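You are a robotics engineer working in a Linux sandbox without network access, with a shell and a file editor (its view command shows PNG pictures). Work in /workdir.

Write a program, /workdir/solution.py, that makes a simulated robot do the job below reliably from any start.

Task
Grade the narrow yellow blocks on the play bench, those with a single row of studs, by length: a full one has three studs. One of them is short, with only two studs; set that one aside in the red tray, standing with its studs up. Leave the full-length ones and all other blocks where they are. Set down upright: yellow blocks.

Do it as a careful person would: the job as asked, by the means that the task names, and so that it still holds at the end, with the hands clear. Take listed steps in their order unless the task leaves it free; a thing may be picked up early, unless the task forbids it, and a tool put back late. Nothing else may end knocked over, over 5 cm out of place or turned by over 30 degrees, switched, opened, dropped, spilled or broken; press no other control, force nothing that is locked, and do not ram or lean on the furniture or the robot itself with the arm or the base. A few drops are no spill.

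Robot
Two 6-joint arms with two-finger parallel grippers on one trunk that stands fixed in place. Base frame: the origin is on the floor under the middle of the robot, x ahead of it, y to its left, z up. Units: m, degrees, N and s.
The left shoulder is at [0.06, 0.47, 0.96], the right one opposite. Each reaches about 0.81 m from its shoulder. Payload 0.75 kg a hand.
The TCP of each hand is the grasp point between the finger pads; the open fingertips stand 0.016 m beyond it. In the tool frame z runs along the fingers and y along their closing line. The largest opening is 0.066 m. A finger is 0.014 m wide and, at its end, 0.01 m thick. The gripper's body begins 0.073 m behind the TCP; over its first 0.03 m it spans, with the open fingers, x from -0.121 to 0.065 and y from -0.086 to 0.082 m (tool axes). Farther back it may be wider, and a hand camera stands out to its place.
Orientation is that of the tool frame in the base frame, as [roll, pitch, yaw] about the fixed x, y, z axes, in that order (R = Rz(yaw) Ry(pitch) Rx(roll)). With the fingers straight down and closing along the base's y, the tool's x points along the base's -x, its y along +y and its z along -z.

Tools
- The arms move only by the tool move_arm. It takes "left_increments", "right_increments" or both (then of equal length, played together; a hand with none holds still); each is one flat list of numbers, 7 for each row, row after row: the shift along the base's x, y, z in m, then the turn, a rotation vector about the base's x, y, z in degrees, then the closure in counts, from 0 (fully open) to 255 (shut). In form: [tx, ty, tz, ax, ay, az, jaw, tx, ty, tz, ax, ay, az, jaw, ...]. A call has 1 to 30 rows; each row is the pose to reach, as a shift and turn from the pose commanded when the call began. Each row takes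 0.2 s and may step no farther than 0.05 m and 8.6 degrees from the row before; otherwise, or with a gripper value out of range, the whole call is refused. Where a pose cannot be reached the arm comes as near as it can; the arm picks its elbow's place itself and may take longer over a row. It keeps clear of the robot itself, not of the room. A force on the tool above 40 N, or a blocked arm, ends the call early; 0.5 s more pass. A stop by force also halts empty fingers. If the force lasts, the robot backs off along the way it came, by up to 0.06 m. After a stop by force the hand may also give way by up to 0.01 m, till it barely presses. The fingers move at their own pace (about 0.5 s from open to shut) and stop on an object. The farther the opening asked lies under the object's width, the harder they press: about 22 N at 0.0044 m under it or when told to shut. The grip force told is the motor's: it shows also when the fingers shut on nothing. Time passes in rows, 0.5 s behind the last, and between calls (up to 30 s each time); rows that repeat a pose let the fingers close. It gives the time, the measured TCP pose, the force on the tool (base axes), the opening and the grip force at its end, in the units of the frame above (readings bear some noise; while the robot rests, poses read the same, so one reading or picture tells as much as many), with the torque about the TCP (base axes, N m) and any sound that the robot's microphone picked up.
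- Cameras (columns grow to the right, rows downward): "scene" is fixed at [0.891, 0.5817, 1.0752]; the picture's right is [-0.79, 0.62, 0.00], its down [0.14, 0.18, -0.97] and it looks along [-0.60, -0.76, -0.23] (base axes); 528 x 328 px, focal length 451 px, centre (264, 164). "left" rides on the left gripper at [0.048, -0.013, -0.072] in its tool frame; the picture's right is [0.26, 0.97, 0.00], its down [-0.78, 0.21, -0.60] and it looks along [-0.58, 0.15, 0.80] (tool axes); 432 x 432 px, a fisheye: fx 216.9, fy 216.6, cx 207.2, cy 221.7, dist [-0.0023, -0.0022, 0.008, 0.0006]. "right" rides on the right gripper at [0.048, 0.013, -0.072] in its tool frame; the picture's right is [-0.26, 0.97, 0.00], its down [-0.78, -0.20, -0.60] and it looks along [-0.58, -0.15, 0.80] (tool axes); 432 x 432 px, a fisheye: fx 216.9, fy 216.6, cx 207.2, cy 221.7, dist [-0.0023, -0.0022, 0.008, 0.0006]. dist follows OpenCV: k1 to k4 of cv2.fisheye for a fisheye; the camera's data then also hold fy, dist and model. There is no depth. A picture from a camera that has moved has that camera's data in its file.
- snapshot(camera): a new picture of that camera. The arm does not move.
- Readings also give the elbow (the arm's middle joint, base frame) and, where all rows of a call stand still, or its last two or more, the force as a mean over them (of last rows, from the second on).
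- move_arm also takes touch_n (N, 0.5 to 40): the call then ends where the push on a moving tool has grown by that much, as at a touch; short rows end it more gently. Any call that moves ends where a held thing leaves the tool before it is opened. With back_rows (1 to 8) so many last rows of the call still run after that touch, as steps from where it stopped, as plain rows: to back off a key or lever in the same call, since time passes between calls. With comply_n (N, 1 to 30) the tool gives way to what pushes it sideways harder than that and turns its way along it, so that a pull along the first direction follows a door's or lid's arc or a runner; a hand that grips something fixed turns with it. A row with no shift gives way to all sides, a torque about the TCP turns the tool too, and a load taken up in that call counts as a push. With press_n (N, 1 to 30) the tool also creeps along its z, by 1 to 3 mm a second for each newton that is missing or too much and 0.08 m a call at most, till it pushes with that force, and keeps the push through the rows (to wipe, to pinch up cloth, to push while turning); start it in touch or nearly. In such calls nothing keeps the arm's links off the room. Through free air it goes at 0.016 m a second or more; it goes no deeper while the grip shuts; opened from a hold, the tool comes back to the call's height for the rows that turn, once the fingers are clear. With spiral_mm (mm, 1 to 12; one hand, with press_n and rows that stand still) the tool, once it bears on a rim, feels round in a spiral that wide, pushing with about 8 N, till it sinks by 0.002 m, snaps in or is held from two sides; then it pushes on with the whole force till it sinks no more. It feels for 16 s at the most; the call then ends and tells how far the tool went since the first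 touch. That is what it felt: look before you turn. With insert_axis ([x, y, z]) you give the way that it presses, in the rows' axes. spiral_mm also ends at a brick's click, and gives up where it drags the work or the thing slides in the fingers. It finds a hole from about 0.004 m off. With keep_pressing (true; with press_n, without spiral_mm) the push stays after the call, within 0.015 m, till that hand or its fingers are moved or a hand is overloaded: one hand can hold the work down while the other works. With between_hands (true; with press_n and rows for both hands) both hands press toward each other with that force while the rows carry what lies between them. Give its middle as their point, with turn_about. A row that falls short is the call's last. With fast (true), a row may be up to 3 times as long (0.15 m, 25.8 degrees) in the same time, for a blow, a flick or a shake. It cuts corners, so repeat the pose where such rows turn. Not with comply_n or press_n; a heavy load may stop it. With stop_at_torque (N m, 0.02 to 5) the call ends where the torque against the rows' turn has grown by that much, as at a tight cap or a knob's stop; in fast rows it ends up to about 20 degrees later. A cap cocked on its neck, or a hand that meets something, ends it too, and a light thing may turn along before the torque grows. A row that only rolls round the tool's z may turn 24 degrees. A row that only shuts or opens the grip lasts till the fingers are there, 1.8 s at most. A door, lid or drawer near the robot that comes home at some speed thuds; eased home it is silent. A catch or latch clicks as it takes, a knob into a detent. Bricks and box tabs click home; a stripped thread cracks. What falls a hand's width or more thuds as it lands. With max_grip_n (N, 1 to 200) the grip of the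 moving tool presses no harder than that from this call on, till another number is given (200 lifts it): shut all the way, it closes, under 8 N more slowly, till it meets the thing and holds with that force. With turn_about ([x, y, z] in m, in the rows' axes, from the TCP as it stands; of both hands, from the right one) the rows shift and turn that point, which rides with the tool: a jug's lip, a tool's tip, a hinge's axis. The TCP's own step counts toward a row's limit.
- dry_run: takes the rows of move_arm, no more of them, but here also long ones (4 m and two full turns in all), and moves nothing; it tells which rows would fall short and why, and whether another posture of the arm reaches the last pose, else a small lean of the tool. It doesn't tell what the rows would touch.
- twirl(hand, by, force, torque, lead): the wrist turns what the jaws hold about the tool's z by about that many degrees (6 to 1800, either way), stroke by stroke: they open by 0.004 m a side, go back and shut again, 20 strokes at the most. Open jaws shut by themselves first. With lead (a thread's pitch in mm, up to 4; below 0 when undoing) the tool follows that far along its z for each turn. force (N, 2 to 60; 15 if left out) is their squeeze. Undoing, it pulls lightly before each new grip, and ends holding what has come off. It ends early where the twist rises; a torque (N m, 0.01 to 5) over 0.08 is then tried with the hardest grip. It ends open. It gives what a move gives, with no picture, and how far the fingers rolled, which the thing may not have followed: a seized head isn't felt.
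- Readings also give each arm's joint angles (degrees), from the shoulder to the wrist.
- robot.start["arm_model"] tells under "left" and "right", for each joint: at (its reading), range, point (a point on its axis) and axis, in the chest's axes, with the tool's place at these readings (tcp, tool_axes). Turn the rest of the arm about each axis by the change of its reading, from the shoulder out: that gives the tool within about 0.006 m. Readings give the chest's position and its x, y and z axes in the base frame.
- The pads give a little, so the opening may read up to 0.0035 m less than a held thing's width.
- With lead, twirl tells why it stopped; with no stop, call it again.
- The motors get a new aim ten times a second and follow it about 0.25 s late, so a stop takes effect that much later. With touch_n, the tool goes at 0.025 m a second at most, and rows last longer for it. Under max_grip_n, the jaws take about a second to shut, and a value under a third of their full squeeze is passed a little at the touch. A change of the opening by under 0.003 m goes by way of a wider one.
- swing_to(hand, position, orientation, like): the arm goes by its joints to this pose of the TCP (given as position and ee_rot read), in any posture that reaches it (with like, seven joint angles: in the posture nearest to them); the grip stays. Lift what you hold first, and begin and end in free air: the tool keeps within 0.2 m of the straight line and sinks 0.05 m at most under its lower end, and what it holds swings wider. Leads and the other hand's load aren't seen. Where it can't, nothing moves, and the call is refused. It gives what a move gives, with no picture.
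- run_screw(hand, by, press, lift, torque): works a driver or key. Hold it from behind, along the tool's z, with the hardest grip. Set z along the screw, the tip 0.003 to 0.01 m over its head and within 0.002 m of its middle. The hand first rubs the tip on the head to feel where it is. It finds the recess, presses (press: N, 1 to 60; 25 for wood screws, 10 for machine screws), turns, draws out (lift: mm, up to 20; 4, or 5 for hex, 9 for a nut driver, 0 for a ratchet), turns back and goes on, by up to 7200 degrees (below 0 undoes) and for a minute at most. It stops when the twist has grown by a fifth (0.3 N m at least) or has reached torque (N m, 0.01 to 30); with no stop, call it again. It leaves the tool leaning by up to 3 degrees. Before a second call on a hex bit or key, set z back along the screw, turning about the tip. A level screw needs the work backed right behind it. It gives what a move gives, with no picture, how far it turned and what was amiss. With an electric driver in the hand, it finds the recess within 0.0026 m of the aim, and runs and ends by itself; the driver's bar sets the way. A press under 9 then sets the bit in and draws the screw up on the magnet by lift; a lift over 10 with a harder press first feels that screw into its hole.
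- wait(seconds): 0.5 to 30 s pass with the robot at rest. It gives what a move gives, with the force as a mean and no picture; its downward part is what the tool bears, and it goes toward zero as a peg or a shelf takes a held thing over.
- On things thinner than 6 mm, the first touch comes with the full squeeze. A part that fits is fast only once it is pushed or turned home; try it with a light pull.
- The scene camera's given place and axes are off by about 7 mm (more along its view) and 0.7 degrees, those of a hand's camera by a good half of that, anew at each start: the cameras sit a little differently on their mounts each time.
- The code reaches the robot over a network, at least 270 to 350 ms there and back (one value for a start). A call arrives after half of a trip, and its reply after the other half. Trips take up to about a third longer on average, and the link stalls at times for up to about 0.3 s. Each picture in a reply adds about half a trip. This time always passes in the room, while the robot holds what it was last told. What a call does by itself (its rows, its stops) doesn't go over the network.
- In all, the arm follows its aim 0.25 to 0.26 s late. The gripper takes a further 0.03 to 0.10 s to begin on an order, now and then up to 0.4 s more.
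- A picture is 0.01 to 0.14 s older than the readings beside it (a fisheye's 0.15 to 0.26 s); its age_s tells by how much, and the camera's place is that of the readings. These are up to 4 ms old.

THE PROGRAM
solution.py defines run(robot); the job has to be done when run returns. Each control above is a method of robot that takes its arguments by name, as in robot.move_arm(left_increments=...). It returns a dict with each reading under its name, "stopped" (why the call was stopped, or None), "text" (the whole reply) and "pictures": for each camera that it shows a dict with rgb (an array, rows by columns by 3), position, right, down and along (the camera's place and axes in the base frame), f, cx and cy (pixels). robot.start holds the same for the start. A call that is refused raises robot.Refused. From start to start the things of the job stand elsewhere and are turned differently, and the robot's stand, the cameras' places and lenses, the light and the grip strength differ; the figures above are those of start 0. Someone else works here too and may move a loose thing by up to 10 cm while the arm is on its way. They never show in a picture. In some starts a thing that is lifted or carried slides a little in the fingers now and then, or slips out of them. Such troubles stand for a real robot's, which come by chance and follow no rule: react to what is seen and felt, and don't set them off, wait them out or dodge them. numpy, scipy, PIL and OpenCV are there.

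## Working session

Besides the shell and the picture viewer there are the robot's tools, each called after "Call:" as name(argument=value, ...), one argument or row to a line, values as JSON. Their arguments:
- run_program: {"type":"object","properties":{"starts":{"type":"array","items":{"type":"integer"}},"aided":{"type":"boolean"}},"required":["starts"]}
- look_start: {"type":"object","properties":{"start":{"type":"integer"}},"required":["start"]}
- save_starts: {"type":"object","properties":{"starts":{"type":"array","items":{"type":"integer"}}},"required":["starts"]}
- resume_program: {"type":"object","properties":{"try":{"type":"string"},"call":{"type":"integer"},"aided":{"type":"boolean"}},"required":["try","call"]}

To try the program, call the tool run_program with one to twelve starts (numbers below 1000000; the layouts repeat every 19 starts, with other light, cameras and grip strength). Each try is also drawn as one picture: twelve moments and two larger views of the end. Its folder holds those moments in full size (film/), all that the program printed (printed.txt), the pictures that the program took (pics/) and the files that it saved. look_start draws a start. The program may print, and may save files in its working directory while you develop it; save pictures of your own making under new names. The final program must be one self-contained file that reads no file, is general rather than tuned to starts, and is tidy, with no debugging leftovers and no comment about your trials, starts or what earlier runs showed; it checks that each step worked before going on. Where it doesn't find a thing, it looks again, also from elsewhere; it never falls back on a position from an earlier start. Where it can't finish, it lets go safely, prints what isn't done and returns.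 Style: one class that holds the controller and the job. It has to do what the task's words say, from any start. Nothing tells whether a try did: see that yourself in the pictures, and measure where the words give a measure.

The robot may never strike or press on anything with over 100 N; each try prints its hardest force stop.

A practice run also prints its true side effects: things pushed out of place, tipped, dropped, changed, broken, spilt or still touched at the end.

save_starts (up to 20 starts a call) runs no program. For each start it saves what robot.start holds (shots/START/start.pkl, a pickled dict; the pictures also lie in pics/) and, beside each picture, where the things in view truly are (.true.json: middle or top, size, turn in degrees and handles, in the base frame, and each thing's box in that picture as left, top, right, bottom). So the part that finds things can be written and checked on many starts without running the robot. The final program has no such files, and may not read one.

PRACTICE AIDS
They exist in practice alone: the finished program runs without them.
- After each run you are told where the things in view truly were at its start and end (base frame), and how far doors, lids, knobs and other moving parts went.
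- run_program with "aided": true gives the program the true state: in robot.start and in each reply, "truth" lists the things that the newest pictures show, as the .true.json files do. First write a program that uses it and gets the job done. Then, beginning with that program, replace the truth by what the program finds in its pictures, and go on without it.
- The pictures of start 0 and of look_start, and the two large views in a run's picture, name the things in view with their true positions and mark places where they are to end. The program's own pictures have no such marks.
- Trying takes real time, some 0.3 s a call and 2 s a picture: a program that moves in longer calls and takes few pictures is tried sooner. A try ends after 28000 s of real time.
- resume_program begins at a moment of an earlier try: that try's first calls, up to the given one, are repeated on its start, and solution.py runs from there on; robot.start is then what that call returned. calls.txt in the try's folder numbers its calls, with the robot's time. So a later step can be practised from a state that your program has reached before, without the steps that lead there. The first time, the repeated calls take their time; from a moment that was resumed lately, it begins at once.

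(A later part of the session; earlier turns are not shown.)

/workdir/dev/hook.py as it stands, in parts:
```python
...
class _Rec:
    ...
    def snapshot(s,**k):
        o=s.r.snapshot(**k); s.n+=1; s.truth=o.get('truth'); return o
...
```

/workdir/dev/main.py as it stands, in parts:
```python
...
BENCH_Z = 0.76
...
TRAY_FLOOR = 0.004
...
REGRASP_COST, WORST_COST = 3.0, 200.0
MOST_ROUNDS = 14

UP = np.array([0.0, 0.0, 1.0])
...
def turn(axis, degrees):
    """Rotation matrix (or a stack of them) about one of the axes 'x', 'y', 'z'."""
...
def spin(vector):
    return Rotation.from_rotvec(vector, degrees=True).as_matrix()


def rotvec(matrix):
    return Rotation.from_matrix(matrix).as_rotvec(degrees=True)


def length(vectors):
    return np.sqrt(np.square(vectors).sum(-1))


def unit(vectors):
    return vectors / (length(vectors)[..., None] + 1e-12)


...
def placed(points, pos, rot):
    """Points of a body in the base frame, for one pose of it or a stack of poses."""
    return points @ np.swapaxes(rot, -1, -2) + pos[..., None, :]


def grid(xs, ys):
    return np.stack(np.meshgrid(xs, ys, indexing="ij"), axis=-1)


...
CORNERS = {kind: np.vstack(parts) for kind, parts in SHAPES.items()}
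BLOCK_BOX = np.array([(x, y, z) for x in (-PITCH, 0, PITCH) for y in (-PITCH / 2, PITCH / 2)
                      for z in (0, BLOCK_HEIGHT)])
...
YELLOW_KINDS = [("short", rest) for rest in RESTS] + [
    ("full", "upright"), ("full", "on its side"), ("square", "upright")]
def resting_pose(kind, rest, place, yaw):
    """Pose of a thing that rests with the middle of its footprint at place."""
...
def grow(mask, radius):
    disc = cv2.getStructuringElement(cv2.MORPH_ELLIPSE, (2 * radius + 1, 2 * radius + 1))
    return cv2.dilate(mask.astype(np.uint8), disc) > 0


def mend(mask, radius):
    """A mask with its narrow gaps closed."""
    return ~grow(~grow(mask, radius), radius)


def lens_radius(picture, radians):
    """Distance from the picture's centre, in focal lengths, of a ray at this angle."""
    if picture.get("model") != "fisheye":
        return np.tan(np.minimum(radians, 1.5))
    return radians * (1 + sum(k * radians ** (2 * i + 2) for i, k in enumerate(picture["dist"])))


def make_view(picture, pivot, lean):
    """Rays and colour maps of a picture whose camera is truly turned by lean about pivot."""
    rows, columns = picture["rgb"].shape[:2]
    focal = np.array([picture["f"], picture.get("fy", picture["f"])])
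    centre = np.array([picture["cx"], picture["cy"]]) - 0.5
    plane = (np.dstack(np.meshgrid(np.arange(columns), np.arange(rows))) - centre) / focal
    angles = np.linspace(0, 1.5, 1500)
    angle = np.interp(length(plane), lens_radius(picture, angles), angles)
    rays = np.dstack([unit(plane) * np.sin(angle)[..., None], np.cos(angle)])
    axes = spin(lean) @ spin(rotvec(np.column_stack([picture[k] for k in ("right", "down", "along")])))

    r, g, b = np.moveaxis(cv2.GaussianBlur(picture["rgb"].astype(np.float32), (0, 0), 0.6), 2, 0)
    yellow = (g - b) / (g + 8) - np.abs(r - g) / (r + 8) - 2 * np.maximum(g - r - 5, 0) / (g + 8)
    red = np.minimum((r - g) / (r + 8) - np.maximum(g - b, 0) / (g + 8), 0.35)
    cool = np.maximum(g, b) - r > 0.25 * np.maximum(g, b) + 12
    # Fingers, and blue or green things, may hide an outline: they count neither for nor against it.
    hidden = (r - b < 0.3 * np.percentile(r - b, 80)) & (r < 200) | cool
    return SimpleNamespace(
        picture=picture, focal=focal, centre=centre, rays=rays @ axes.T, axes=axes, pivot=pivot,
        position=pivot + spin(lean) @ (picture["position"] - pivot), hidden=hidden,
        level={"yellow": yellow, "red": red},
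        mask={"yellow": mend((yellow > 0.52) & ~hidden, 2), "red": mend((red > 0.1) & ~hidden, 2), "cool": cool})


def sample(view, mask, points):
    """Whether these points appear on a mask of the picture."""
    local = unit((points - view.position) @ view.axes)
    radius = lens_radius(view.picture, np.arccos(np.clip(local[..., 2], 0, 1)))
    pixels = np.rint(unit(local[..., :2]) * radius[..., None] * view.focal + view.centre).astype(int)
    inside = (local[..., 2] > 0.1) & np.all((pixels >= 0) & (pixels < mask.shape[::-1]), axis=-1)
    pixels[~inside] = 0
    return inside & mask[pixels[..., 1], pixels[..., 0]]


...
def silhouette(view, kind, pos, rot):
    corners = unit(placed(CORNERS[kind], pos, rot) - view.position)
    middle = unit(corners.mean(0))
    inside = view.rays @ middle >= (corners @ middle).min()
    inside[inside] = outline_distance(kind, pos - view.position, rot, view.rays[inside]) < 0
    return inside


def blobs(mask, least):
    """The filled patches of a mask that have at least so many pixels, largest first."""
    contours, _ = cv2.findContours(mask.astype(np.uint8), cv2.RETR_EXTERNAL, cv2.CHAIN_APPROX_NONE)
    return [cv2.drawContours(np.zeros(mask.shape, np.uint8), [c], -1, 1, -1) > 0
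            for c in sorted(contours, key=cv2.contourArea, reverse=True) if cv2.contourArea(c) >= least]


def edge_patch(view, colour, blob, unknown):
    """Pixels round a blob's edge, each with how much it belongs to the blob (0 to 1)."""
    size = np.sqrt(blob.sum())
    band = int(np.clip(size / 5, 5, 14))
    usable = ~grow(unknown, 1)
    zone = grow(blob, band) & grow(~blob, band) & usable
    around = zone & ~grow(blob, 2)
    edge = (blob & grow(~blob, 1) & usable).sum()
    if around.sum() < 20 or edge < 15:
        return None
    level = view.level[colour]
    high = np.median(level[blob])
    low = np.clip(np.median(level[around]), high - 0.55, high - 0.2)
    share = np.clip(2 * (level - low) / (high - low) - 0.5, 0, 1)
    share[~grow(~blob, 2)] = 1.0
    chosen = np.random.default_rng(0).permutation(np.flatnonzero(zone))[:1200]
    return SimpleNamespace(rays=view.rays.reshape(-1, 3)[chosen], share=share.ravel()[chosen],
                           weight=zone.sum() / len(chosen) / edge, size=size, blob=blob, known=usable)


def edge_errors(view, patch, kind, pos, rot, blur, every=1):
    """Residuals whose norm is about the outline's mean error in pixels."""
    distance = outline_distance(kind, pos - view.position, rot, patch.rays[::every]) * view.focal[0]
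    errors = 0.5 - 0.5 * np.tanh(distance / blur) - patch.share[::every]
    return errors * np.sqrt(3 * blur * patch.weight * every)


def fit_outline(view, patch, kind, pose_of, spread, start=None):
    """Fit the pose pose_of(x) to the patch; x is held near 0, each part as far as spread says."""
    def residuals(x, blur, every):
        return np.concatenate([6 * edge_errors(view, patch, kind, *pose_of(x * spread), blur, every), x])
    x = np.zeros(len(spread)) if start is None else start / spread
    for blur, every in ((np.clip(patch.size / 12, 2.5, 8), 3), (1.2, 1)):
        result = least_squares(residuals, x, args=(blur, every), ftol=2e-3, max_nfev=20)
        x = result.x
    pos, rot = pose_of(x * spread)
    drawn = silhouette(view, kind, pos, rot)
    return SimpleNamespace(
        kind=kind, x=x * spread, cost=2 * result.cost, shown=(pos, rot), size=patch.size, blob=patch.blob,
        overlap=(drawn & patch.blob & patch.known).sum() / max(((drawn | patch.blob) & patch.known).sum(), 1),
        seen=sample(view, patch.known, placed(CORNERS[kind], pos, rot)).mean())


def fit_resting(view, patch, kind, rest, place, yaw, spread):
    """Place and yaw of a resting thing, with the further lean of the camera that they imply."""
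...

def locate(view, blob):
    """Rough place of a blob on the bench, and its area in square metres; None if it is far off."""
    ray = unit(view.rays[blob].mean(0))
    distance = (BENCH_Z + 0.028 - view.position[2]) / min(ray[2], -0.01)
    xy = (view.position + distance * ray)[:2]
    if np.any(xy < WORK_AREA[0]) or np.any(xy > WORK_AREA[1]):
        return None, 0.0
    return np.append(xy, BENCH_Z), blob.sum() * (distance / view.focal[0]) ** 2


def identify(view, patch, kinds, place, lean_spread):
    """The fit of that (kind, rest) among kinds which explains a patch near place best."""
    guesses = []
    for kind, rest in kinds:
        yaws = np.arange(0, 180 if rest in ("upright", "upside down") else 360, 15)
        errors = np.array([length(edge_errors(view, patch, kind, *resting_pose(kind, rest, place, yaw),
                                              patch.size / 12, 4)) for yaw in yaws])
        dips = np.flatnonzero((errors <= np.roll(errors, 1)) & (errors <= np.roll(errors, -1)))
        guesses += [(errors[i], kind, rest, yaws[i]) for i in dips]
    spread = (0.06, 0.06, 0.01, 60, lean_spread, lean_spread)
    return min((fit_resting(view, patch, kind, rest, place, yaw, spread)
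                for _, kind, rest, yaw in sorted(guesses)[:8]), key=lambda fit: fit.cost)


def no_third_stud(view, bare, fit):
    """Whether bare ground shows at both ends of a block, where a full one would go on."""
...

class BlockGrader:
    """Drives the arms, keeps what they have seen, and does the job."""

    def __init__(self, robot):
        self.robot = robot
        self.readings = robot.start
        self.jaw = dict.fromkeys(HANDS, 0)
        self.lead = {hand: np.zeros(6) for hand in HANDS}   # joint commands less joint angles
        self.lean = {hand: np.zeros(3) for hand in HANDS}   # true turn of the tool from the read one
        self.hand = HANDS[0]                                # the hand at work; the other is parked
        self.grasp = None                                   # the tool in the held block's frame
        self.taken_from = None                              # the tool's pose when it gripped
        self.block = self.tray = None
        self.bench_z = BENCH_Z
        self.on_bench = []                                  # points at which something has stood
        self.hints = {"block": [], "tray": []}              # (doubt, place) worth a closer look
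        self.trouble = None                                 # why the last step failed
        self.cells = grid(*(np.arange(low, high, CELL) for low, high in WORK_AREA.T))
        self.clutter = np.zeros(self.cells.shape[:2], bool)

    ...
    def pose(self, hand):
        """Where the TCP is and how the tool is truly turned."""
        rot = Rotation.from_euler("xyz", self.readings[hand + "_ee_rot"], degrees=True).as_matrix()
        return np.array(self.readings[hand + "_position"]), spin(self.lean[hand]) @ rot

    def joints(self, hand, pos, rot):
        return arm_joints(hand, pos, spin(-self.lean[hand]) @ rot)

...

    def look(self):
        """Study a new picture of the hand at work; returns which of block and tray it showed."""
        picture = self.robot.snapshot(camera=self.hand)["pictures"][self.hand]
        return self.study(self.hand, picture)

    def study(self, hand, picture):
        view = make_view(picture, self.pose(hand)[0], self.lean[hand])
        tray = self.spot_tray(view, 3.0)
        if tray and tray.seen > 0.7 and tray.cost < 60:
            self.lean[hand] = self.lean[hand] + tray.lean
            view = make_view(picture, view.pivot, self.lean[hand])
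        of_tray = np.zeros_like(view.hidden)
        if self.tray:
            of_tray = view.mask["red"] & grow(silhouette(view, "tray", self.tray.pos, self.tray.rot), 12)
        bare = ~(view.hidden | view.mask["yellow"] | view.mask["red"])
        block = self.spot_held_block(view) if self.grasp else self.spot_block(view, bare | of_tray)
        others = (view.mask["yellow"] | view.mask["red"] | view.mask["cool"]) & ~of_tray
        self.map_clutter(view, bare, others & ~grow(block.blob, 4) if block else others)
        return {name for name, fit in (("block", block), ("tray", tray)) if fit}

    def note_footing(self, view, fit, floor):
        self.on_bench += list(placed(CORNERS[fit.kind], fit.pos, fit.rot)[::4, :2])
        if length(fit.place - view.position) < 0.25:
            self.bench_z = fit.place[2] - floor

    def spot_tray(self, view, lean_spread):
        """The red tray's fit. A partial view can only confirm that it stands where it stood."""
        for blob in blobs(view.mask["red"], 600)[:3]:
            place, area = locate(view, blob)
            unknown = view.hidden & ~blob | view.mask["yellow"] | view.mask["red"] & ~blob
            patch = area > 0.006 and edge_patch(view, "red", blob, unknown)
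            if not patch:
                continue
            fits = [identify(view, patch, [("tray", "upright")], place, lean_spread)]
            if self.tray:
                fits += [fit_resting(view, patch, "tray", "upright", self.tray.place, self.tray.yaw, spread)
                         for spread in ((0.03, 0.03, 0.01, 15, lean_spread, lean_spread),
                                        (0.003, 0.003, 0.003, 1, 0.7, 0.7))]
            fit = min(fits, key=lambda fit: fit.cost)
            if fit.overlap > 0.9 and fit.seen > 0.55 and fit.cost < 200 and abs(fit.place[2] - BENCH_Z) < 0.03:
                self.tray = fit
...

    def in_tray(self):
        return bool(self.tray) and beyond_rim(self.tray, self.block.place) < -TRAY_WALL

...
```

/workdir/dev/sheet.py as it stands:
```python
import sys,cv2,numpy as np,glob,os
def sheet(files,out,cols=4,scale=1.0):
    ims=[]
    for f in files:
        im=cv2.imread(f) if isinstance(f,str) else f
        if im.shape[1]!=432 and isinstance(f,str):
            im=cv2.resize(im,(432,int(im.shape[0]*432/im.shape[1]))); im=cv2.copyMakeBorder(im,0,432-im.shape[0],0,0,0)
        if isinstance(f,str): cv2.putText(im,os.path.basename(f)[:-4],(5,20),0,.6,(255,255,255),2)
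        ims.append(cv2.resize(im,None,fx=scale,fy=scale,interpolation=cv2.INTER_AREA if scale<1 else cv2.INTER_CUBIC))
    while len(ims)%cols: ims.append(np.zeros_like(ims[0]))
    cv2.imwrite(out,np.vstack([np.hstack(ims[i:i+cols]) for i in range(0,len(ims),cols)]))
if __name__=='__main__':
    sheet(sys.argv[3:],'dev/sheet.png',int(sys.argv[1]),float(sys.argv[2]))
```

View /workdir/dev/sheet.png

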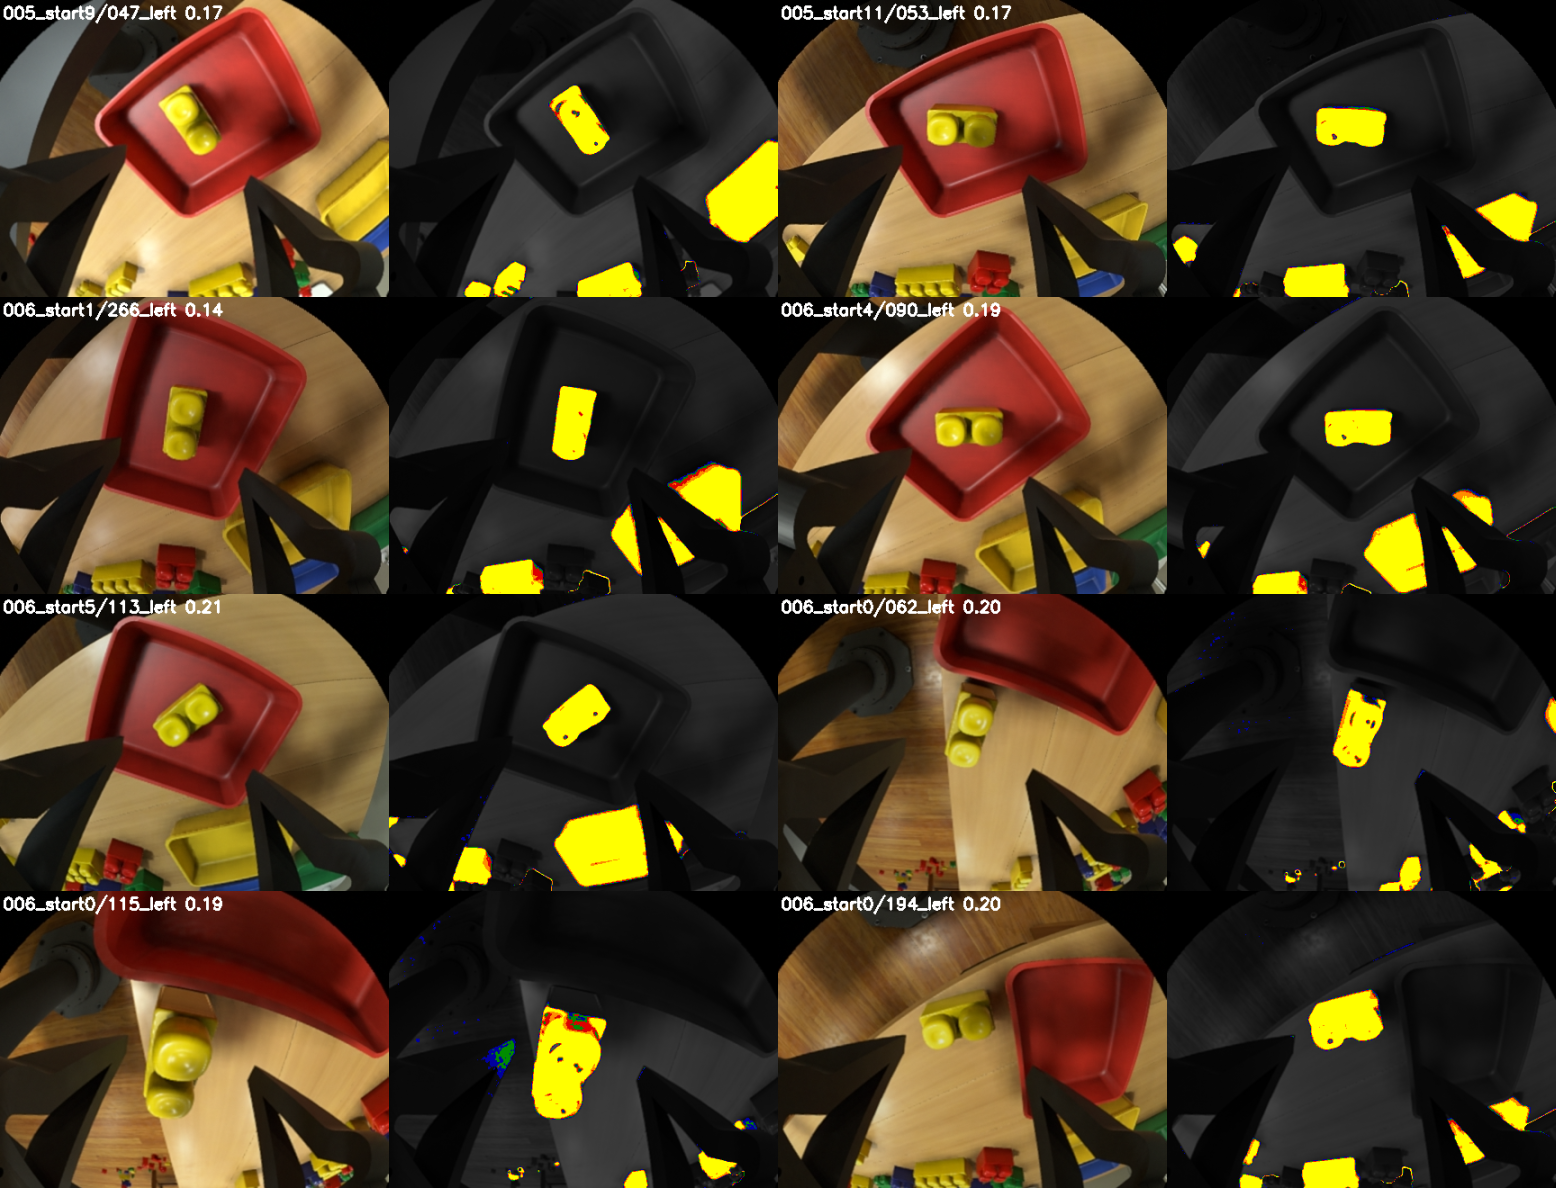

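```bash
cd /workdir; cp dev/main.py dev/main_v1.py; cat > dev/edit1.py <<'E'
import re
s=open('dev/main.py').read()
def between(a,b,new):
    global s
    i=s.index(a); j=s.index(b,i); s=s[:i]+new+s[j:]
def rep(a,b):
    global s
    assert s.count(a)==1,(a,s.count(a)); s=s.replace(a,b)

between('def make_view(','def sample(','''def colour_maps(rgb):
    """How yellow and how red each pixel is beside the bench's wood, and masks made from that."""
    r, g, b = np.moveaxis(cv2.GaussianBlur(rgb.astype(np.float32), (0, 0), 0.6), 2, 0)
    warm, rich = (r - g) / (r + 8), (g - b) / (g + 8)
    overexposed = np.interp(r, [235, 252], [0, 0.15])
    yellow = rich - np.maximum(np.abs(warm), overexposed) - 2 * np.maximum(g - r - 5, 0) / (g + 8)
    red = np.minimum(warm - np.maximum(rich, 0), 0.35)
    wood = (r - b > 40) & (warm > 0.05) & (warm < 0.3) & (yellow > 0) & (yellow < 0.4)
    wood_warm, wood_rich, wood_yellow = (np.median(np.append(level[wood], usual))
                                         for level, usual in ((warm, 0.2), (rich, 0.4), (yellow, 0.2)))
    cool = np.maximum(g, b) - r > 0.25 * np.maximum(g, b) + 12
    # Fingers, and blue or green things, may hide an outline: they count neither for nor against it.
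    hidden = (r - b < 0.3 * np.percentile(r - b, 80)) & (r < 200) | cool
    hidden[[0, -1]] = hidden[:, [0, -1]] = True
    mask = {"yellow": mend(~mend((yellow < wood_yellow + 0.16) | hidden, 1), 1),
            "red": mend((red > 0.1) & ~hidden, 2), "cool": cool, "hidden": hidden}
    # Yellow in the tray's red light cannot be told from the room's floor.
    mask["orange"] = (warm > wood_warm + 0.14) & (rich > wood_rich + 0.14) & ~mask["yellow"] & ~mask["red"]
    return {"yellow": yellow, "red": red}, mask


def make_view(picture, pivot, lean):
    """Rays and colour maps of a picture whose camera is truly turned by lean about pivot."""
    rows, columns = picture["rgb"].shape[:2]
    focal = np.array([picture["f"], picture.get("fy", picture["f"])])
    centre = np.array([picture["cx"], picture["cy"]]) - 0.5
    plane = (np.dstack(np.meshgrid(np.arange(columns), np.arange(rows))) - centre) / focal
    angles = np.linspace(0, 1.5, 1500)
    angle = np.interp(length(plane), lens_radius(picture, angles), angles)
    rays = np.dstack([unit(plane) * np.sin(angle)[..., None], np.cos(angle)])
    axes = spin(lean) @ spin(rotvec(np.column_stack([picture[k] for k in ("right", "down", "along")])))
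    level, mask = colour_maps(picture["rgb"])
    return SimpleNamespace(
        picture=picture, focal=focal, centre=centre, rays=rays @ axes.T, axes=axes, pivot=pivot,
        position=pivot + spin(lean) @ (picture["position"] - pivot), level=level, mask=mask)


''')

between('def edge_patch(','def edge_errors(','''def edge_patch(view, colour, blob):
    """Pixels round a blob's edge, each with how much it belongs to the blob (0 to 1)."""
    blocked = view.mask["hidden"] | view.mask[colour] | view.mask["yellow"]
    unknown = blocked | view.mask["orange"] if colour == "yellow" else blocked
    usable = ~grow(unknown & ~blob, 1)
    size = np.sqrt(blob.sum())
    band = int(np.clip(size / 5, 5, 14))
    zone = grow(blob, band) & grow(~blob, band) & usable
    around = zone & ~grow(blob, 2)
    edge = (blob & grow(~blob, 1) & usable).sum()
    if around.sum() < 20 or edge < 15:
        return None
    level = view.level[colour]
    high = cv2.dilate(level, np.ones((5, 5)))
    low = max(np.median(level[around]), np.median(level[blob]) - 0.55)
    share = np.clip(2 * (level - low) / np.maximum(high - low, 0.25) - 0.5, 0, 1)
    share[~grow(~blob, 2)] = 1.0
    chosen = np.random.default_rng(0).permutation(np.flatnonzero(zone))[:1200]
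    return SimpleNamespace(rays=view.rays.reshape(-1, 3)[chosen], share=share.ravel()[chosen], size=size,
                           weight=zone.sum() / len(chosen) / edge, blob=blob, known=usable, open=~blocked)


''')

between('def fit_outline(','def locate(','''def fit_outline(view, patch, kind, rest, place, yaw, spread):
    """Place and yaw of a resting thing, with the further lean of the camera that they imply.

    spread says how far x, y, z, yaw and the two parts of the lean may be off. Of the fitted outline,
    'filled' is the share of its inside that has the colour, 'backed' the share that shows as an edge.
    """
    def shown(x):
        pos, rot = resting_pose(kind, rest, place + x[:3], yaw + x[3])
        back = turn("x", -x[4]) @ turn("y", -x[5])
        return view.pivot + back @ (pos - view.pivot), back @ rot

    def residuals(scaled, blur, every):
        return np.append(6 * edge_errors(view, patch, kind, *shown(scaled * spread), blur, every), scaled)

    scaled = np.zeros(6)
    for blur, every in ((np.clip(patch.size / 12, 2.5, 8), 3), (1.2, 1)):
        result = least_squares(residuals, scaled, args=(blur, every), ftol=1e-3, max_nfev=20)
        scaled = result.x
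    x = scaled * spread
    drawn = silhouette(view, kind, *shown(x))
    both = (drawn & patch.blob & patch.known).sum()
    pos, rot = resting_pose(kind, rest, place + x[:3], yaw + x[3])
    return SimpleNamespace(
        kind=kind, rest=rest, place=place + x[:3], yaw=yaw + x[3], pos=pos, rot=rot, shown=shown(x),
        lean=np.append(x[4:], 0), cost=2 * result.cost, size=np.sqrt(drawn.sum()), blob=patch.blob,
        overlap=both / max(((drawn | patch.blob) & patch.known).sum(), 1),
        filled=both / max((drawn & patch.known).sum(), 1), backed=border_share(grow(drawn, 3), patch.open))


def border_share(region, mask):
    """The share of a region's border that lies on a mask."""
    contours, _ = cv2.findContours(region.astype(np.uint8), cv2.RETR_EXTERNAL, cv2.CHAIN_APPROX_NONE)
    if not contours:
        return 0.0
    columns, rows = np.vstack(contours)[:, 0].T
    return mask[rows, columns].mean()


''')
rep('''    return min((fit_resting(view, patch, kind, rest, place, yaw, spread)
                for _, kind, rest, yaw in sorted(guesses)[:8]), key=lambda fit: fit.cost)
''','''    return min((fit_outline(view, patch, kind, rest, place, yaw, spread)
                for _, kind, rest, yaw in sorted(guesses)[:8]), key=lambda fit: fit.cost)


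def refit(view, colour, last):
    """Fit a thing near its last pose, though it is partly hidden or runs into others of its colour."""
    pieces = blobs(view.mask[colour] & grow(silhouette(view, last.kind, last.pos, last.rot), 30), 50)
    patch = pieces and edge_patch(view, colour, np.any(pieces, axis=0))
    if not patch:
        return None
    shifts = grid(*[np.linspace(-0.02, 0.02, 7)] * 2).reshape(-1, 2) @ np.eye(2, 3)
    errors = [length(edge_errors(view, patch, last.kind, last.pos + shift, last.rot, patch.size / 15, 2))
              * (1 + 4 * length(shift)) for shift in shifts]
    return fit_outline(view, patch, last.kind, last.rest, last.place + shifts[np.argmin(errors)], last.yaw,
                       (0.01, 0.01, 0.004, 4, 1.2, 1.2))
''')

between('    def look(self):','    def in_tray(self):','''    def look(self):
        """Study a new picture of the hand at work; returns which of block and tray it showed."""
        self.looks += 1
        if self.looks > MOST_LOOKS:
            raise GiveUp
        picture = self.robot.snapshot(camera=self.hand)["pictures"][self.hand]
        return self.study(self.hand, picture)

    def study(self, hand, picture):
        view = make_view(picture, self.pose(hand)[0], self.lean[hand])
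        tray = self.spot_tray(view, 3.0)
        if tray and tray.backed > 0.7 and tray.size > 90 and tray.cost < 60:
            self.lean[hand] = self.lean[hand] + tray.lean
            view = make_view(picture, view.pivot, self.lean[hand])
        mask = view.mask
        things = mask["yellow"] | mask["red"] | mask["cool"]
        bare = ~(things | mask["hidden"])
        if self.tray:
            things &= ~(mask["red"] & grow(silhouette(view, "tray", self.tray.pos, self.tray.rot), 12))
        block = None if self.grasp else self.spot_block(view, ~(things | mask["hidden"]))
        if block:
            self.map_clutter(view, bare, things & ~grow(silhouette(view, "short", *block.shown), 5))
        elif self.grasp:
            self.map_clutter(view, bare, things & ~grow(silhouette(view, "short", *self.held_pose()), 40))
        return {name for name, fit in (("block", block), ("tray", tray)) if fit}

    def note_footing(self, view, fit, floor):
        corners = placed(CORNERS[fit.kind], fit.pos, fit.rot)
        self.on_bench += list(corners[corners[:, 2] < fit.place[2] + 0.005, :2])
        if length(fit.place - view.position) < 0.25:
            self.bench_z = fit.place[2] - floor

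    def spot_tray(self, view, lean_spread):
        """The red tray's fit. A far or partial view only confirms that it stands where it stood."""
        found = [(*locate(view, blob), blob) for blob in blobs(view.mask["red"], 200)]
        for place, area, _ in [item for item in found if item[1] > 0.006][:2]:
            pieces = [blob for other, size, blob in found if size and length(other - place) < 0.14]
            patch = edge_patch(view, "red", np.any(pieces, axis=0))
            fit = patch and identify(view, patch, [("tray", "upright")], place, lean_spread)
            if (fit and fit.filled > 0.96 and fit.backed > 0.55 and abs(fit.place[2] - BENCH_Z) < 0.03
                    and (fit.size > 90 or not self.tray)):
                self.tray = fit
                self.note_footing(view, fit, 0.0)
                return fit
            self.hints["tray"].append((100 - 2000 * area, place))
        fit = self.tray and refit(view, "red", self.tray)
        if fit and fit.filled > 0.95 and fit.backed > 0.25 and fit.size > 90:
            if fit.backed > 0.4:
                self.tray = fit
            if length((fit.place - self.tray.place)[:2]) < 0.02:
                return fit
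        return None

    def yellow_fits(self, view, lean_spread):
        """Fits of the yellow things that could be the short block, nearest to its last place first."""
        found = [(*locate(view, blob), blob) for blob in blobs(view.mask["yellow"], 120)]
        found = [(place, blob) for place, area, blob in found if 0.0009 < area < 0.008]
        centre = self.block.place if self.block else view.pivot
        for place, blob in sorted(found, key=lambda item: length(item[0] - centre))[:5]:
            patch = edge_patch(view, "yellow", blob)
            fit = patch and identify(view, patch, YELLOW_KINDS, place, lean_spread)
            if fit and fit.kind == "short" and fit.overlap > 0.6:
                yield fit

    def add_hint(self, fit):
        away = length(fit.place - self.block.place) if self.block else (fit.rest != "upright") * 0.2
        self.hints["block"].append((fit.cost + 100 * (1 - fit.backed) + 400 * away, fit.place))

    def spot_block(self, view, ground):
        """The short block's fit, if the view proves its length or shows it where it was.

        Doubtful fits become hints.
        """
        last = self.block
        for fit in self.yellow_fits(view, 2.5):
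            away = length(fit.place - last.place) if last else np.inf
            clear = fit.overlap > 0.84 and fit.size > 38 and abs(fit.place[2] - BENCH_Z) < 0.028
            followed = away < 0.025 and fit.rest == last.rest and fit.backed > 0.4
            graded = (fit.backed > 0.7 and (fit.rest == "upright" or away < 0.25)
                      and no_third_stud(view, ground, fit))
            if clear and (followed or graded):
                break
            self.add_hint(fit)
        else:
            fit = self.untouched and refit(view, "yellow", last)
            if not (fit and fit.filled > 0.92 and fit.backed > 0.4 and fit.size > 38):
                return None
        self.block, self.untouched = fit, True
        self.note_footing(view, fit, TRAY_FLOOR * self.in_tray())
        return fit

    def map_clutter(self, view, bare, things):
        """Mark the cells of the bench near the camera that other things stand on."""
        low, high = (np.dstack([self.cells, np.full(self.clutter.shape, self.bench_z + z)])
                     for z in (0.004, 0.03))
        near = length(low - view.position) < 0.4
        things = ~mend(~things, 2)
        self.clutter &= ~(near & (sample(view, bare, low) | sample(view, bare, high)))
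        self.clutter |= near & sample(view, things, low) & sample(view, things, high)
        if not self.grasp:
            box = (placed(BLOCK_BOX, self.block.pos, self.block.rot) - self.block.place) @ turn("z", self.block.yaw)
            local = (low - self.block.place) @ turn("z", self.block.yaw)
            self.clutter &= np.any(np.abs(local[..., :2]) > box[:, :2].max(0) + 0.006, axis=-1)

''')
rep('''        self.trouble = None                                 # why the last step failed
''','''        self.untouched = False                              # the block since it was last made out
        self.looks = 0
        self.trouble = "the job took too many tries"        # why the last step failed
''')
rep('''MOST_ROUNDS = 14
''','''MOST_ROUNDS, MOST_LOOKS = 14, 110
''')
rep('''class BlockGrader:
''','''class GiveUp(Exception):
    """The job has used up its looks."""


class BlockGrader:
''')
rep('''    def joints(self, hand, pos, rot):''','''    def held_pose(self):
        tcp, tool = self.pose(self.hand)
        rot = tool @ self.grasp.rot.T
        return tcp - rot @ self.grasp.pos, rot

    def joints(self, hand, pos, rot):''')
open('dev/main.py','w').write(s)
E
python dev/edit1.py
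cat > dev/rv.py <<'E'
# replay a study() from a log and draw overlays:  rv.py run:n,n ...
import sys,pickle,glob,time,json; sys.path.insert(0,'/workdir/dev')
import main; from main import *
from sheet import sheet
np.set_printoptions(suppress=True,linewidth=180,precision=3)
def pic(f):
    d=json.load(open(f[:-4]+'.json')); d['rgb']=cv2.imread(f)[...,::-1]; return d
def load(run): return pickle.load(open(glob.glob(f'/workdir/runs/{run}/log.pkl')[0],'rb'))
def job(e):
    j=BlockGrader(SimpleNamespace(start=None)); vars(j).update(e[3])
    if 'untouched' not in e[3]: j.untouched=bool(j.block)
    if j.clutter.shape!=j.cells.shape[:2]: j.clutter=np.zeros(j.cells.shape[:2],bool)
    return j
def line(r): return '%s %s cost %.0f ov %.2f fill %.2f back %.2f size %.0f %s yaw %.0f lean %s'%(r.kind,r.rest,r.cost,r.overlap,r.filled,r.backed,r.size,r.place.round(3),r.yaw%180,r.lean[:2].round(1))
def draw(e,verbose=True):
    j=job(e); fits=[]
    o=main.fit_outline
    def f(view,*a,**k):
        r=o(view,*a,**k); fits.append((view,r)); return r
    main.fit_outline=f
    res=j.study(e[1],e[2]); main.fit_outline=o
    im=e[2]['rgb'][...,::-1].copy(); v=make_view(e[2],j.pose(e[1])[0],j.lean[e[1]])
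    m=np.zeros_like(im); m[v.mask['orange']]=(0,60,110); m[v.mask['hidden']]=(90,90,90); m[v.mask['yellow']]=(0,220,220); m[v.mask['red']]=(0,0,220); m[v.mask['cool']]=(220,100,0)
    best={}
    for view,r in fits:
        k=r.blob.sum()
        if k not in best or r.cost<best[k][1].cost or r is j.block or r is j.tray: best[k]=(view,r)
    for view,r in best.values():
        c,_=cv2.findContours(silhouette(view,r.kind,*r.shown).astype(np.uint8),cv2.RETR_EXTERNAL,cv2.CHAIN_APPROX_NONE)
        col=(0,255,0) if r is j.block or r is j.tray else (255,255,255) if r.kind in('short','tray') else (255,0,255)
        cv2.drawContours(im,c,-1,col,1); cv2.drawContours(m,c,-1,col,1)
        if verbose and r.kind in('short','tray'): print(' ',e[0],line(r),'*' if r is j.block or r is j.tray else '')
    cv2.putText(im,'#%d %s %s'%(e[0],e[1],','.join(res)),(5,20),0,.6,(255,255,255),2)
    return im,m
if __name__=='__main__':
    ims=[]
    for a in sys.argv[1:]:
        run,ns=a.split(':'); L=load(run)
        for n in ns.split(','):
            e=[e for e in L if (e[0]==int(n) if n[0] not in 'lr' else e[0]==0 and e[1][0]==n)][0]
            ims+=draw(e)
    sheet(ims,'dev/sheet.png',4,0.85)
E
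cat > dev/ev.py <<'E'
# replay many studies, one line each:  ev.py run [max]
from rv import *
def tr(e,name): return next((t for t in e[4] or [] if t['name']==name),None)
def err(f,t): return '' if t is None else 'E(%3.0f %3.0f %3.0f)'%(*(1000*(f.place[:2]-t['centre'][:2])),(f.yaw-t['yaw']+90)%180-90)
def run(name,most):
    seen=[]
    for e in load(name):
        key=np.array(e[2]['position'])
        if any(length(key-k)<.015 and g==bool(e[3]['grasp']) for k,g in seen): continue
        seen.append((key,bool(e[3]['grasp'])))
        if len(seen)>most: break
        j=job(e); got={}
        for n in('spot_tray','spot_block'):
            def w(*a,n=n,f=getattr(j,n)): got[n]=f(*a); return got[n]
            setattr(j,n,w)
        l0=j.lean[e[1]].copy(); j.study(e[1],e[2]); t,b=got.get('spot_tray'),got.get('spot_block'); l1=j.lean[e[1]]
        tb=tr(e,'two-stud block')
        print('%3d%s%s'%(e[0],e[1][0],'H' if j.grasp else ' '),
          ('T c%3.0f f%.2f b%.2f s%3.0f L%4.1f %4.1f %s'%(t.cost,t.filled,t.backed,t.size,*(l0+t.lean)[:2],err(t,tr(e,'sorting tray'))) if t else '-').ljust(52),
          'B %s c%3.0f o%.2f f%.2f b%.2f s%3.0f z%.0f L%4.1f %4.1f %s'%(b.rest[-4:],b.cost,b.overlap,b.filled,b.backed,b.size,1000*b.place[2],*(l1+b.lean)[:2],err(b,tb)) if b else '- d%.0f'%(1000*length(key[:2]-tb['centre'][:2])) if tb else '-')
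if __name__=='__main__':
    for r in sys.argv[2:]: print(r); run(r,int(sys.argv[1]))
E
export OMP_NUM_THREADS=1; cd dev; (python ev.py 30 006_start1 006_start4 > /tmp/a.txt 2>&1 &  python ev.py 28 006_start0 006_start2 > /tmp/b.txt 2>&1; wait); cat /tmp/a.txt /tmp/b.txt
```

```text
006_start1
  0r  T c 14 f0.99 b0.66 s102 L 1.4  3.2 E(-14 -15   5)    B ight c  8 o0.93 f1.00 b1.00 s 39 z755 L 1.4  1.4 E( 14  -7   4)
  0l  T c 55 f1.00 b0.92 s160 L-2.2 -0.6 E(  3  -3  -2)    - d265
  3r  -                                                    B ight c  8 o0.94 f1.00 b1.00 s 56 z755 L 1.4  2.9 E(  9  -2   5)
  6l  -                                                    - d148
  9r  -                                                    B ight c 28 o0.94 f0.96 b1.00 s 60 z756 L 0.4  3.0 E( 14  -7   5)
 11r  -                                                    B ight c 11 o0.96 f1.00 b1.00 s 62 z752 L 1.0  2.4 E( -3   1   7)
 14r  -                                                    B ight c 17 o0.96 f1.00 b1.00 s 95 z755 L 2.0  4.3 E(  1  11   6)
 20rH -                                                    - d61
 22rH -                                                    - d59
 24rH -                                                    - d58
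 37r  T c 20 f0.99 b0.44 s121 L 1.3  3.6 E( -5  -1   5)    B ight c  6 o0.94 f1.00 b1.00 s 57 z757 L 2.4  4.3 E( 10   7   4)
 41l  -                                                    B ight c 17 o0.94 f1.00 b0.99 s 63 z753 L 2.0  1.9 E( -2   4  -3)
 43l  -                                                    B ight c 47 o0.95 f0.98 b0.99 s 78 z754 L 0.9  2.0 E( -2   3  -3)
 49lH -                                                    - d52
 51lH T c 63 f0.98 b0.64 s158 L-2.4  0.5 E( -5  -2  -2)    - d52
 53lH T c 71 f0.98 b0.64 s181 L-1.9  1.1 E( -7  -0  -3)    - d51
 55lH T c 91 f0.99 b0.44 s203 L-1.6  1.1 E( -1   1  -2)    - d51
 57lH -                                                    - d61
 59lH T c 57 f1.00 b0.48 s191 L-1.4  0.4 E(  1   3  -2)    - d51
 61lH T c 71 f0.99 b0.63 s201 L-1.7  0.6 E( -2   0  -3)    - d52
 63lH -                                                    - d61
 65lH T c 22 f0.99 b0.41 s106 L-2.0  1.1 E(  5  -7  -2)    - d61
 67lH -                                                    - d53
 69lH T c143 f0.97 b0.62 s190 L-1.5  0.5 E( -5   3  -2)    - d52
 71lH -                                                    - d60
 73lH -                                                    - d61
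 75lH T c 27 f1.00 b0.46 s133 L-2.2  1.5 E(  3  -5  -2)    - d61
 77lH -                                                    - d53
 79lH T c 24 f0.99 b0.63 s181 L-1.2  0.9 E( -5  -3  -3)    - d52
 81lH T c 72 f0.98 b0.71 s178 L-2.1  0.3 E( -2  -1  -2)    - d51
006_start4
  0r  -                                                    - d52
  0l  T c  9 f1.00 b0.97 s 96 L 0.7  1.0 E( -4   3   1)    - d237
  3r  T c 14 f0.98 b0.62 s 97 L-0.0 -0.2 E(  3  -4  -1)    B ight c  6 o0.94 f1.00 b1.00 s 55 z759 L 0.4  1.2 E( -3   4  -1)
  6l  -                                                    B ight c 51 o0.96 f0.98 b0.90 s 71 z760 L 0.1  0.5 E(  2  -7   2)
  9r  T c 22 f0.98 b0.54 s 92 L 0.3  0.6 E(  2  -6  -1)    B ight c  8 o0.95 f1.00 b1.00 s 66 z760 L 1.2  0.1 E(  0   5  -2)
 11r  T c 39 f0.98 b0.44 s101 L-0.0 -0.2 E(  1  -8   1)    B ight c  9 o0.95 f1.00 b1.00 s 84 z760 L 0.7  0.8 E( -2   4  -1)
 15rH -                                                    - d51
 17rH -                                                    - d53
 19rH -                                                    - d52
 33r  T c 18 f0.98 b0.68 s118 L-0.2 -0.2 E(  2  -5  -1)    B ight c  5 o0.93 f1.00 b1.00 s 55 z760 L-0.3  1.6 E( -3   3  -1)
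 38l  T c 19 f0.98 b0.87 s123 L 0.5  0.3 E( -6  -5   0)    B ight c 10 o0.95 f1.00 b1.00 s 66 z759 L-0.2  0.7 E( -2   0   1)
 40l  T c 30 f0.98 b0.92 s126 L 0.9 -0.1 E( -7  -6   0)    B ight c 14 o0.96 f1.00 b1.00 s 77 z759 L 0.0 -0.0 E( -2   1   1)
 48lH T c 43 f0.96 b0.28 s119 L 0.5  0.4 E( -6  -4   0)    - d47
 51lH T c 21 f0.99 b0.75 s156 L 0.8  1.3 E( -5   3   1)    - d46
 54lH T c 25 f0.99 b0.74 s208 L 0.6  0.7 E( -3   1   1)    - d47
 69l  T c 29 f1.00 b0.94 s189 L-0.1  1.4 E(  2  -1   1)    B ight c 33 o0.99 f1.00 b1.00 s 52 z761 L 3.0  5.6 E( -5   4   1)
006_start0
  0r  -                                                    - d263
  0l  -                                                    - d415
  3r  -                                                    B ight c  8 o0.95 f1.00 b1.00 s 56 z755 L 0.8  1.5 E( -0  -2   0)
  5r  -                                                    B ight c 13 o0.96 f1.00 b1.00 s 64 z754 L-1.4  1.3 E( -0  -2   1)
  7r  -                                                    B ight c 18 o0.97 f1.00 b1.00 s 93 z755 L 0.4  1.1 E(  2   0   1)
 12rH -                                                    - d72
 14rH -                                                    - d74
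 17rH -                                                    - d76
 30r  T c 27 f0.97 b0.58 s106 L 1.0 -0.1 E( -5  -5   1)    B ight c 11 o0.98 f1.00 b0.99 s 57 z757 L-0.4 -0.3 E(  4  -4   2)
 35l  T c138 f0.99 b0.49 s185 L-1.7  1.4 E(  3  -5  -1)    B ight c 25 o0.97 f1.00 b1.00 s 66 z754 L 2.9  0.9 E(  3  -1  -3)
 38l  T c 36 f1.00 b0.32 s197 L-1.8  1.6 E(  3  -4  -2)    B ight c 20 o0.97 f0.99 b1.00 s 93 z758 L 0.6  1.5 E(  1  -2  -3)
 42l  T c 17 f0.99 b0.82 s157 L-1.7  2.3 E( -2  -6  -1)    B ight c 19 o0.97 f1.00 b1.00 s 62 z759 L-1.8  2.3 E(  0  -4  -2)
 44l  T c 23 f0.97 b0.71 s163 L-4.1  2.9 E( -4 -15  -3)    B ight c 15 o0.97 f0.99 b1.00 s 61 z762 L-1.9  1.8 E( -2  -6  -2)
 47l  T c151 f0.99 b0.46 s172 L-1.0  2.4 E(  1  -5  -1)    B ight c 19 o0.97 f0.99 b1.00 s 60 z757 L 2.3  1.4 E(  3   2  -3)
 54l  T c 21 f1.00 b0.27 s175 L-1.6  2.0 E( -2  -4  -1)    B ight c196 o0.92 f0.95 b0.97 s111 z759 L-0.6  3.0 E(  1  -3  -2)
 60l  T c 13 f1.00 b0.36 s189 L-1.3  1.8 E(  1  -2  -1)    B ight c 42 o0.87 f0.89 b1.00 s 63 z756 L 0.3  1.6 E(  0  -1  -3)
103l  T c 76 f1.00 b0.41 s169 L-1.7  2.4 E(  2  -6  -1)    B ight c 37 o0.97 f0.99 b0.99 s 99 z758 L 1.1  1.2 E(  2  -3  -4)
108r  -                                                    B down c149 o0.91 f0.98 b0.86 s 55 z749 L-1.9  3.7 E( -2   3  -1)
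110r  T c 24 f0.98 b0.53 s109 L-0.0 -0.8 E(  0  -6   3)    B ight c 22 o0.98 f0.99 b1.00 s 60 z757 L 0.1 -0.4 E(  4  -3   1)
114l  T c 37 f1.00 b0.41 s196 L-1.5  2.7 E( -0  -3  -1)    B ight c 21 o0.93 f0.96 b1.00 s 64 z756 L 0.7  0.6 E(  2  -0  -3)
120l  T c 40 f0.99 b0.46 s173 L-0.9  2.0 E(  1  -2  -1)    B ight c 28 o0.97 f0.99 b1.00 s 59 z755 L 1.0  0.7 E(  3  -1  -3)
006_start2
  0r  -                                                    - d603
  0l  T c 67 f0.99 b0.87 s108 L 1.8 -2.4 E( -8   3  -2)    - d453
  3r  -                                                    B ight c 13 o0.96 f1.00 b0.92 s 57 z755 L-2.6 -0.6 E(  5  -2  -0)
  5r  -                                                    - d69
  7r  -                                                    - d116
  9r  -                                                    - d295
 13l  T c105 f1.00 b0.68 s194 L 1.9 -1.2 E( -6   6  -2)    - d529
 16r  -                                                    - d251
 19l  -                                                    - d741
 22r  -                                                    - d189
 26l  T c282 f1.00 b0.50 s159 L 1.7  0.2 E( -4  11  -2)    - d520
 30r  -                                                    - d84
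 33l  -                                                    - d703
 36r  -                                                    - d171
 38r  -                                                    - d164
 40r  -                                                    - d49
 42r  -                                                    - d254
 44r  -                                                    - d236
 48r  T c 42 f0.98 b0.47 s113 L-2.7 -1.4 E(-266  16 -78)   - d213
 50r  -                                                    - d75
 52r  T c 27 f0.98 b0.78 s104 L-1.1 -1.9 E(  1  -3  -1)    - d252
 55l  T c  9 f1.00 b0.74 s200 L 1.5 -1.6 E( -7   1  -1)    - d497
 58r  -                                                    - d247
 60r  -                                                    - d54
 63l  -                                                    - d701
 66r  -                                                    - d145
 70l  T c 14 f1.00 b0.57 s133 L 1.3 -1.3 E( -2   6  -2)    - d480
 73r  -                                                    - d101
```

```bash
cd /workdir; export OMP_NUM_THREADS=1; python dev/rv.py 006_start2:5,30,40,50,60,48 006_start0:108 006_start4:69
```

```text
  5 tray upright cost 35 ov 0.88 fill 0.88 back 0.21 size 65 [0.446 0.072 0.767] yaw 11 lean [-0.9 -1.9] 
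  5 short upright cost 693 ov 0.17 fill 0.17 back 0.76 size 67 [ 0.596 -0.285  0.743] yaw 88 lean [-2.6 -1.3] 
  30 short on end cost 77 ov 0.96 fill 0.99 back 0.51 size 57 [ 0.504 -0.571  0.759] yaw 174 lean [-2.9 -8.9] 
  30 short upright cost 645 ov 0.00 fill 0.00 back 1.00 size 50 [ 0.578 -0.261  0.753] yaw 78 lean [0. 0.] 
  40 short upright cost 76 ov 0.92 fill 0.98 back 0.49 size 40 [ 0.668 -0.612  0.77 ] yaw 35 lean [ 1.5 -0.2] 
  40 short upright cost 469 ov 0.00 fill 0.00 back 1.00 size 53 [ 0.578 -0.261  0.753] yaw 78 lean [0. 0.] 
  50 short upright cost 833 ov 0.00 fill 0.00 back 1.00 size 52 [ 0.578 -0.261  0.753] yaw 78 lean [0. 0.] 
  60 short upside down cost 141 ov 0.86 fill 0.89 back 0.53 size 37 [ 0.522 -0.422  0.742] yaw 92 lean [-0.4 -1.9] 
  60 short upright cost 385 ov 0.00 fill 0.00 back 0.67 size 51 [ 0.578 -0.261  0.753] yaw 78 lean [0. 0.] 
  48 tray upright cost 42 ov 0.98 fill 0.98 back 0.47 size 113 [0.439 0.056 0.761] yaw 11 lean [-2.7 -1.4] *
  48 short upright cost 1325 ov 0.18 fill 0.19 back 0.78 size 86 [ 0.554 -0.223  0.813] yaw 95 lean [ 7.3 -2.3] 
  108 tray upright cost 46 ov 0.94 fill 0.96 back 0.71 size 78 [0.557 0.15  0.759] yaw 165 lean [-0.1  1.6] 
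  108 tray upright cost 41 ov 0.89 fill 0.90 back 0.56 size 42 [ 0.869 -0.067  0.763] yaw 23 lean [-4.5  0.1] 
  108 short upside down cost 149 ov 0.91 fill 0.98 back 0.86 size 55 [0.474 0.031 0.749] yaw 74 lean [-2.   4.1] *
  69 tray upright cost 29 ov 1.00 fill 1.00 back 0.94 size 189 [0.38  0.14  0.766] yaw 102 lean [-0.6  0.6] *
  69 short upright cost 33 ov 0.99 fill 1.00 back 1.00 size 52 [0.372 0.136 0.761] yaw 60 lean [3.1 4.2] *
```

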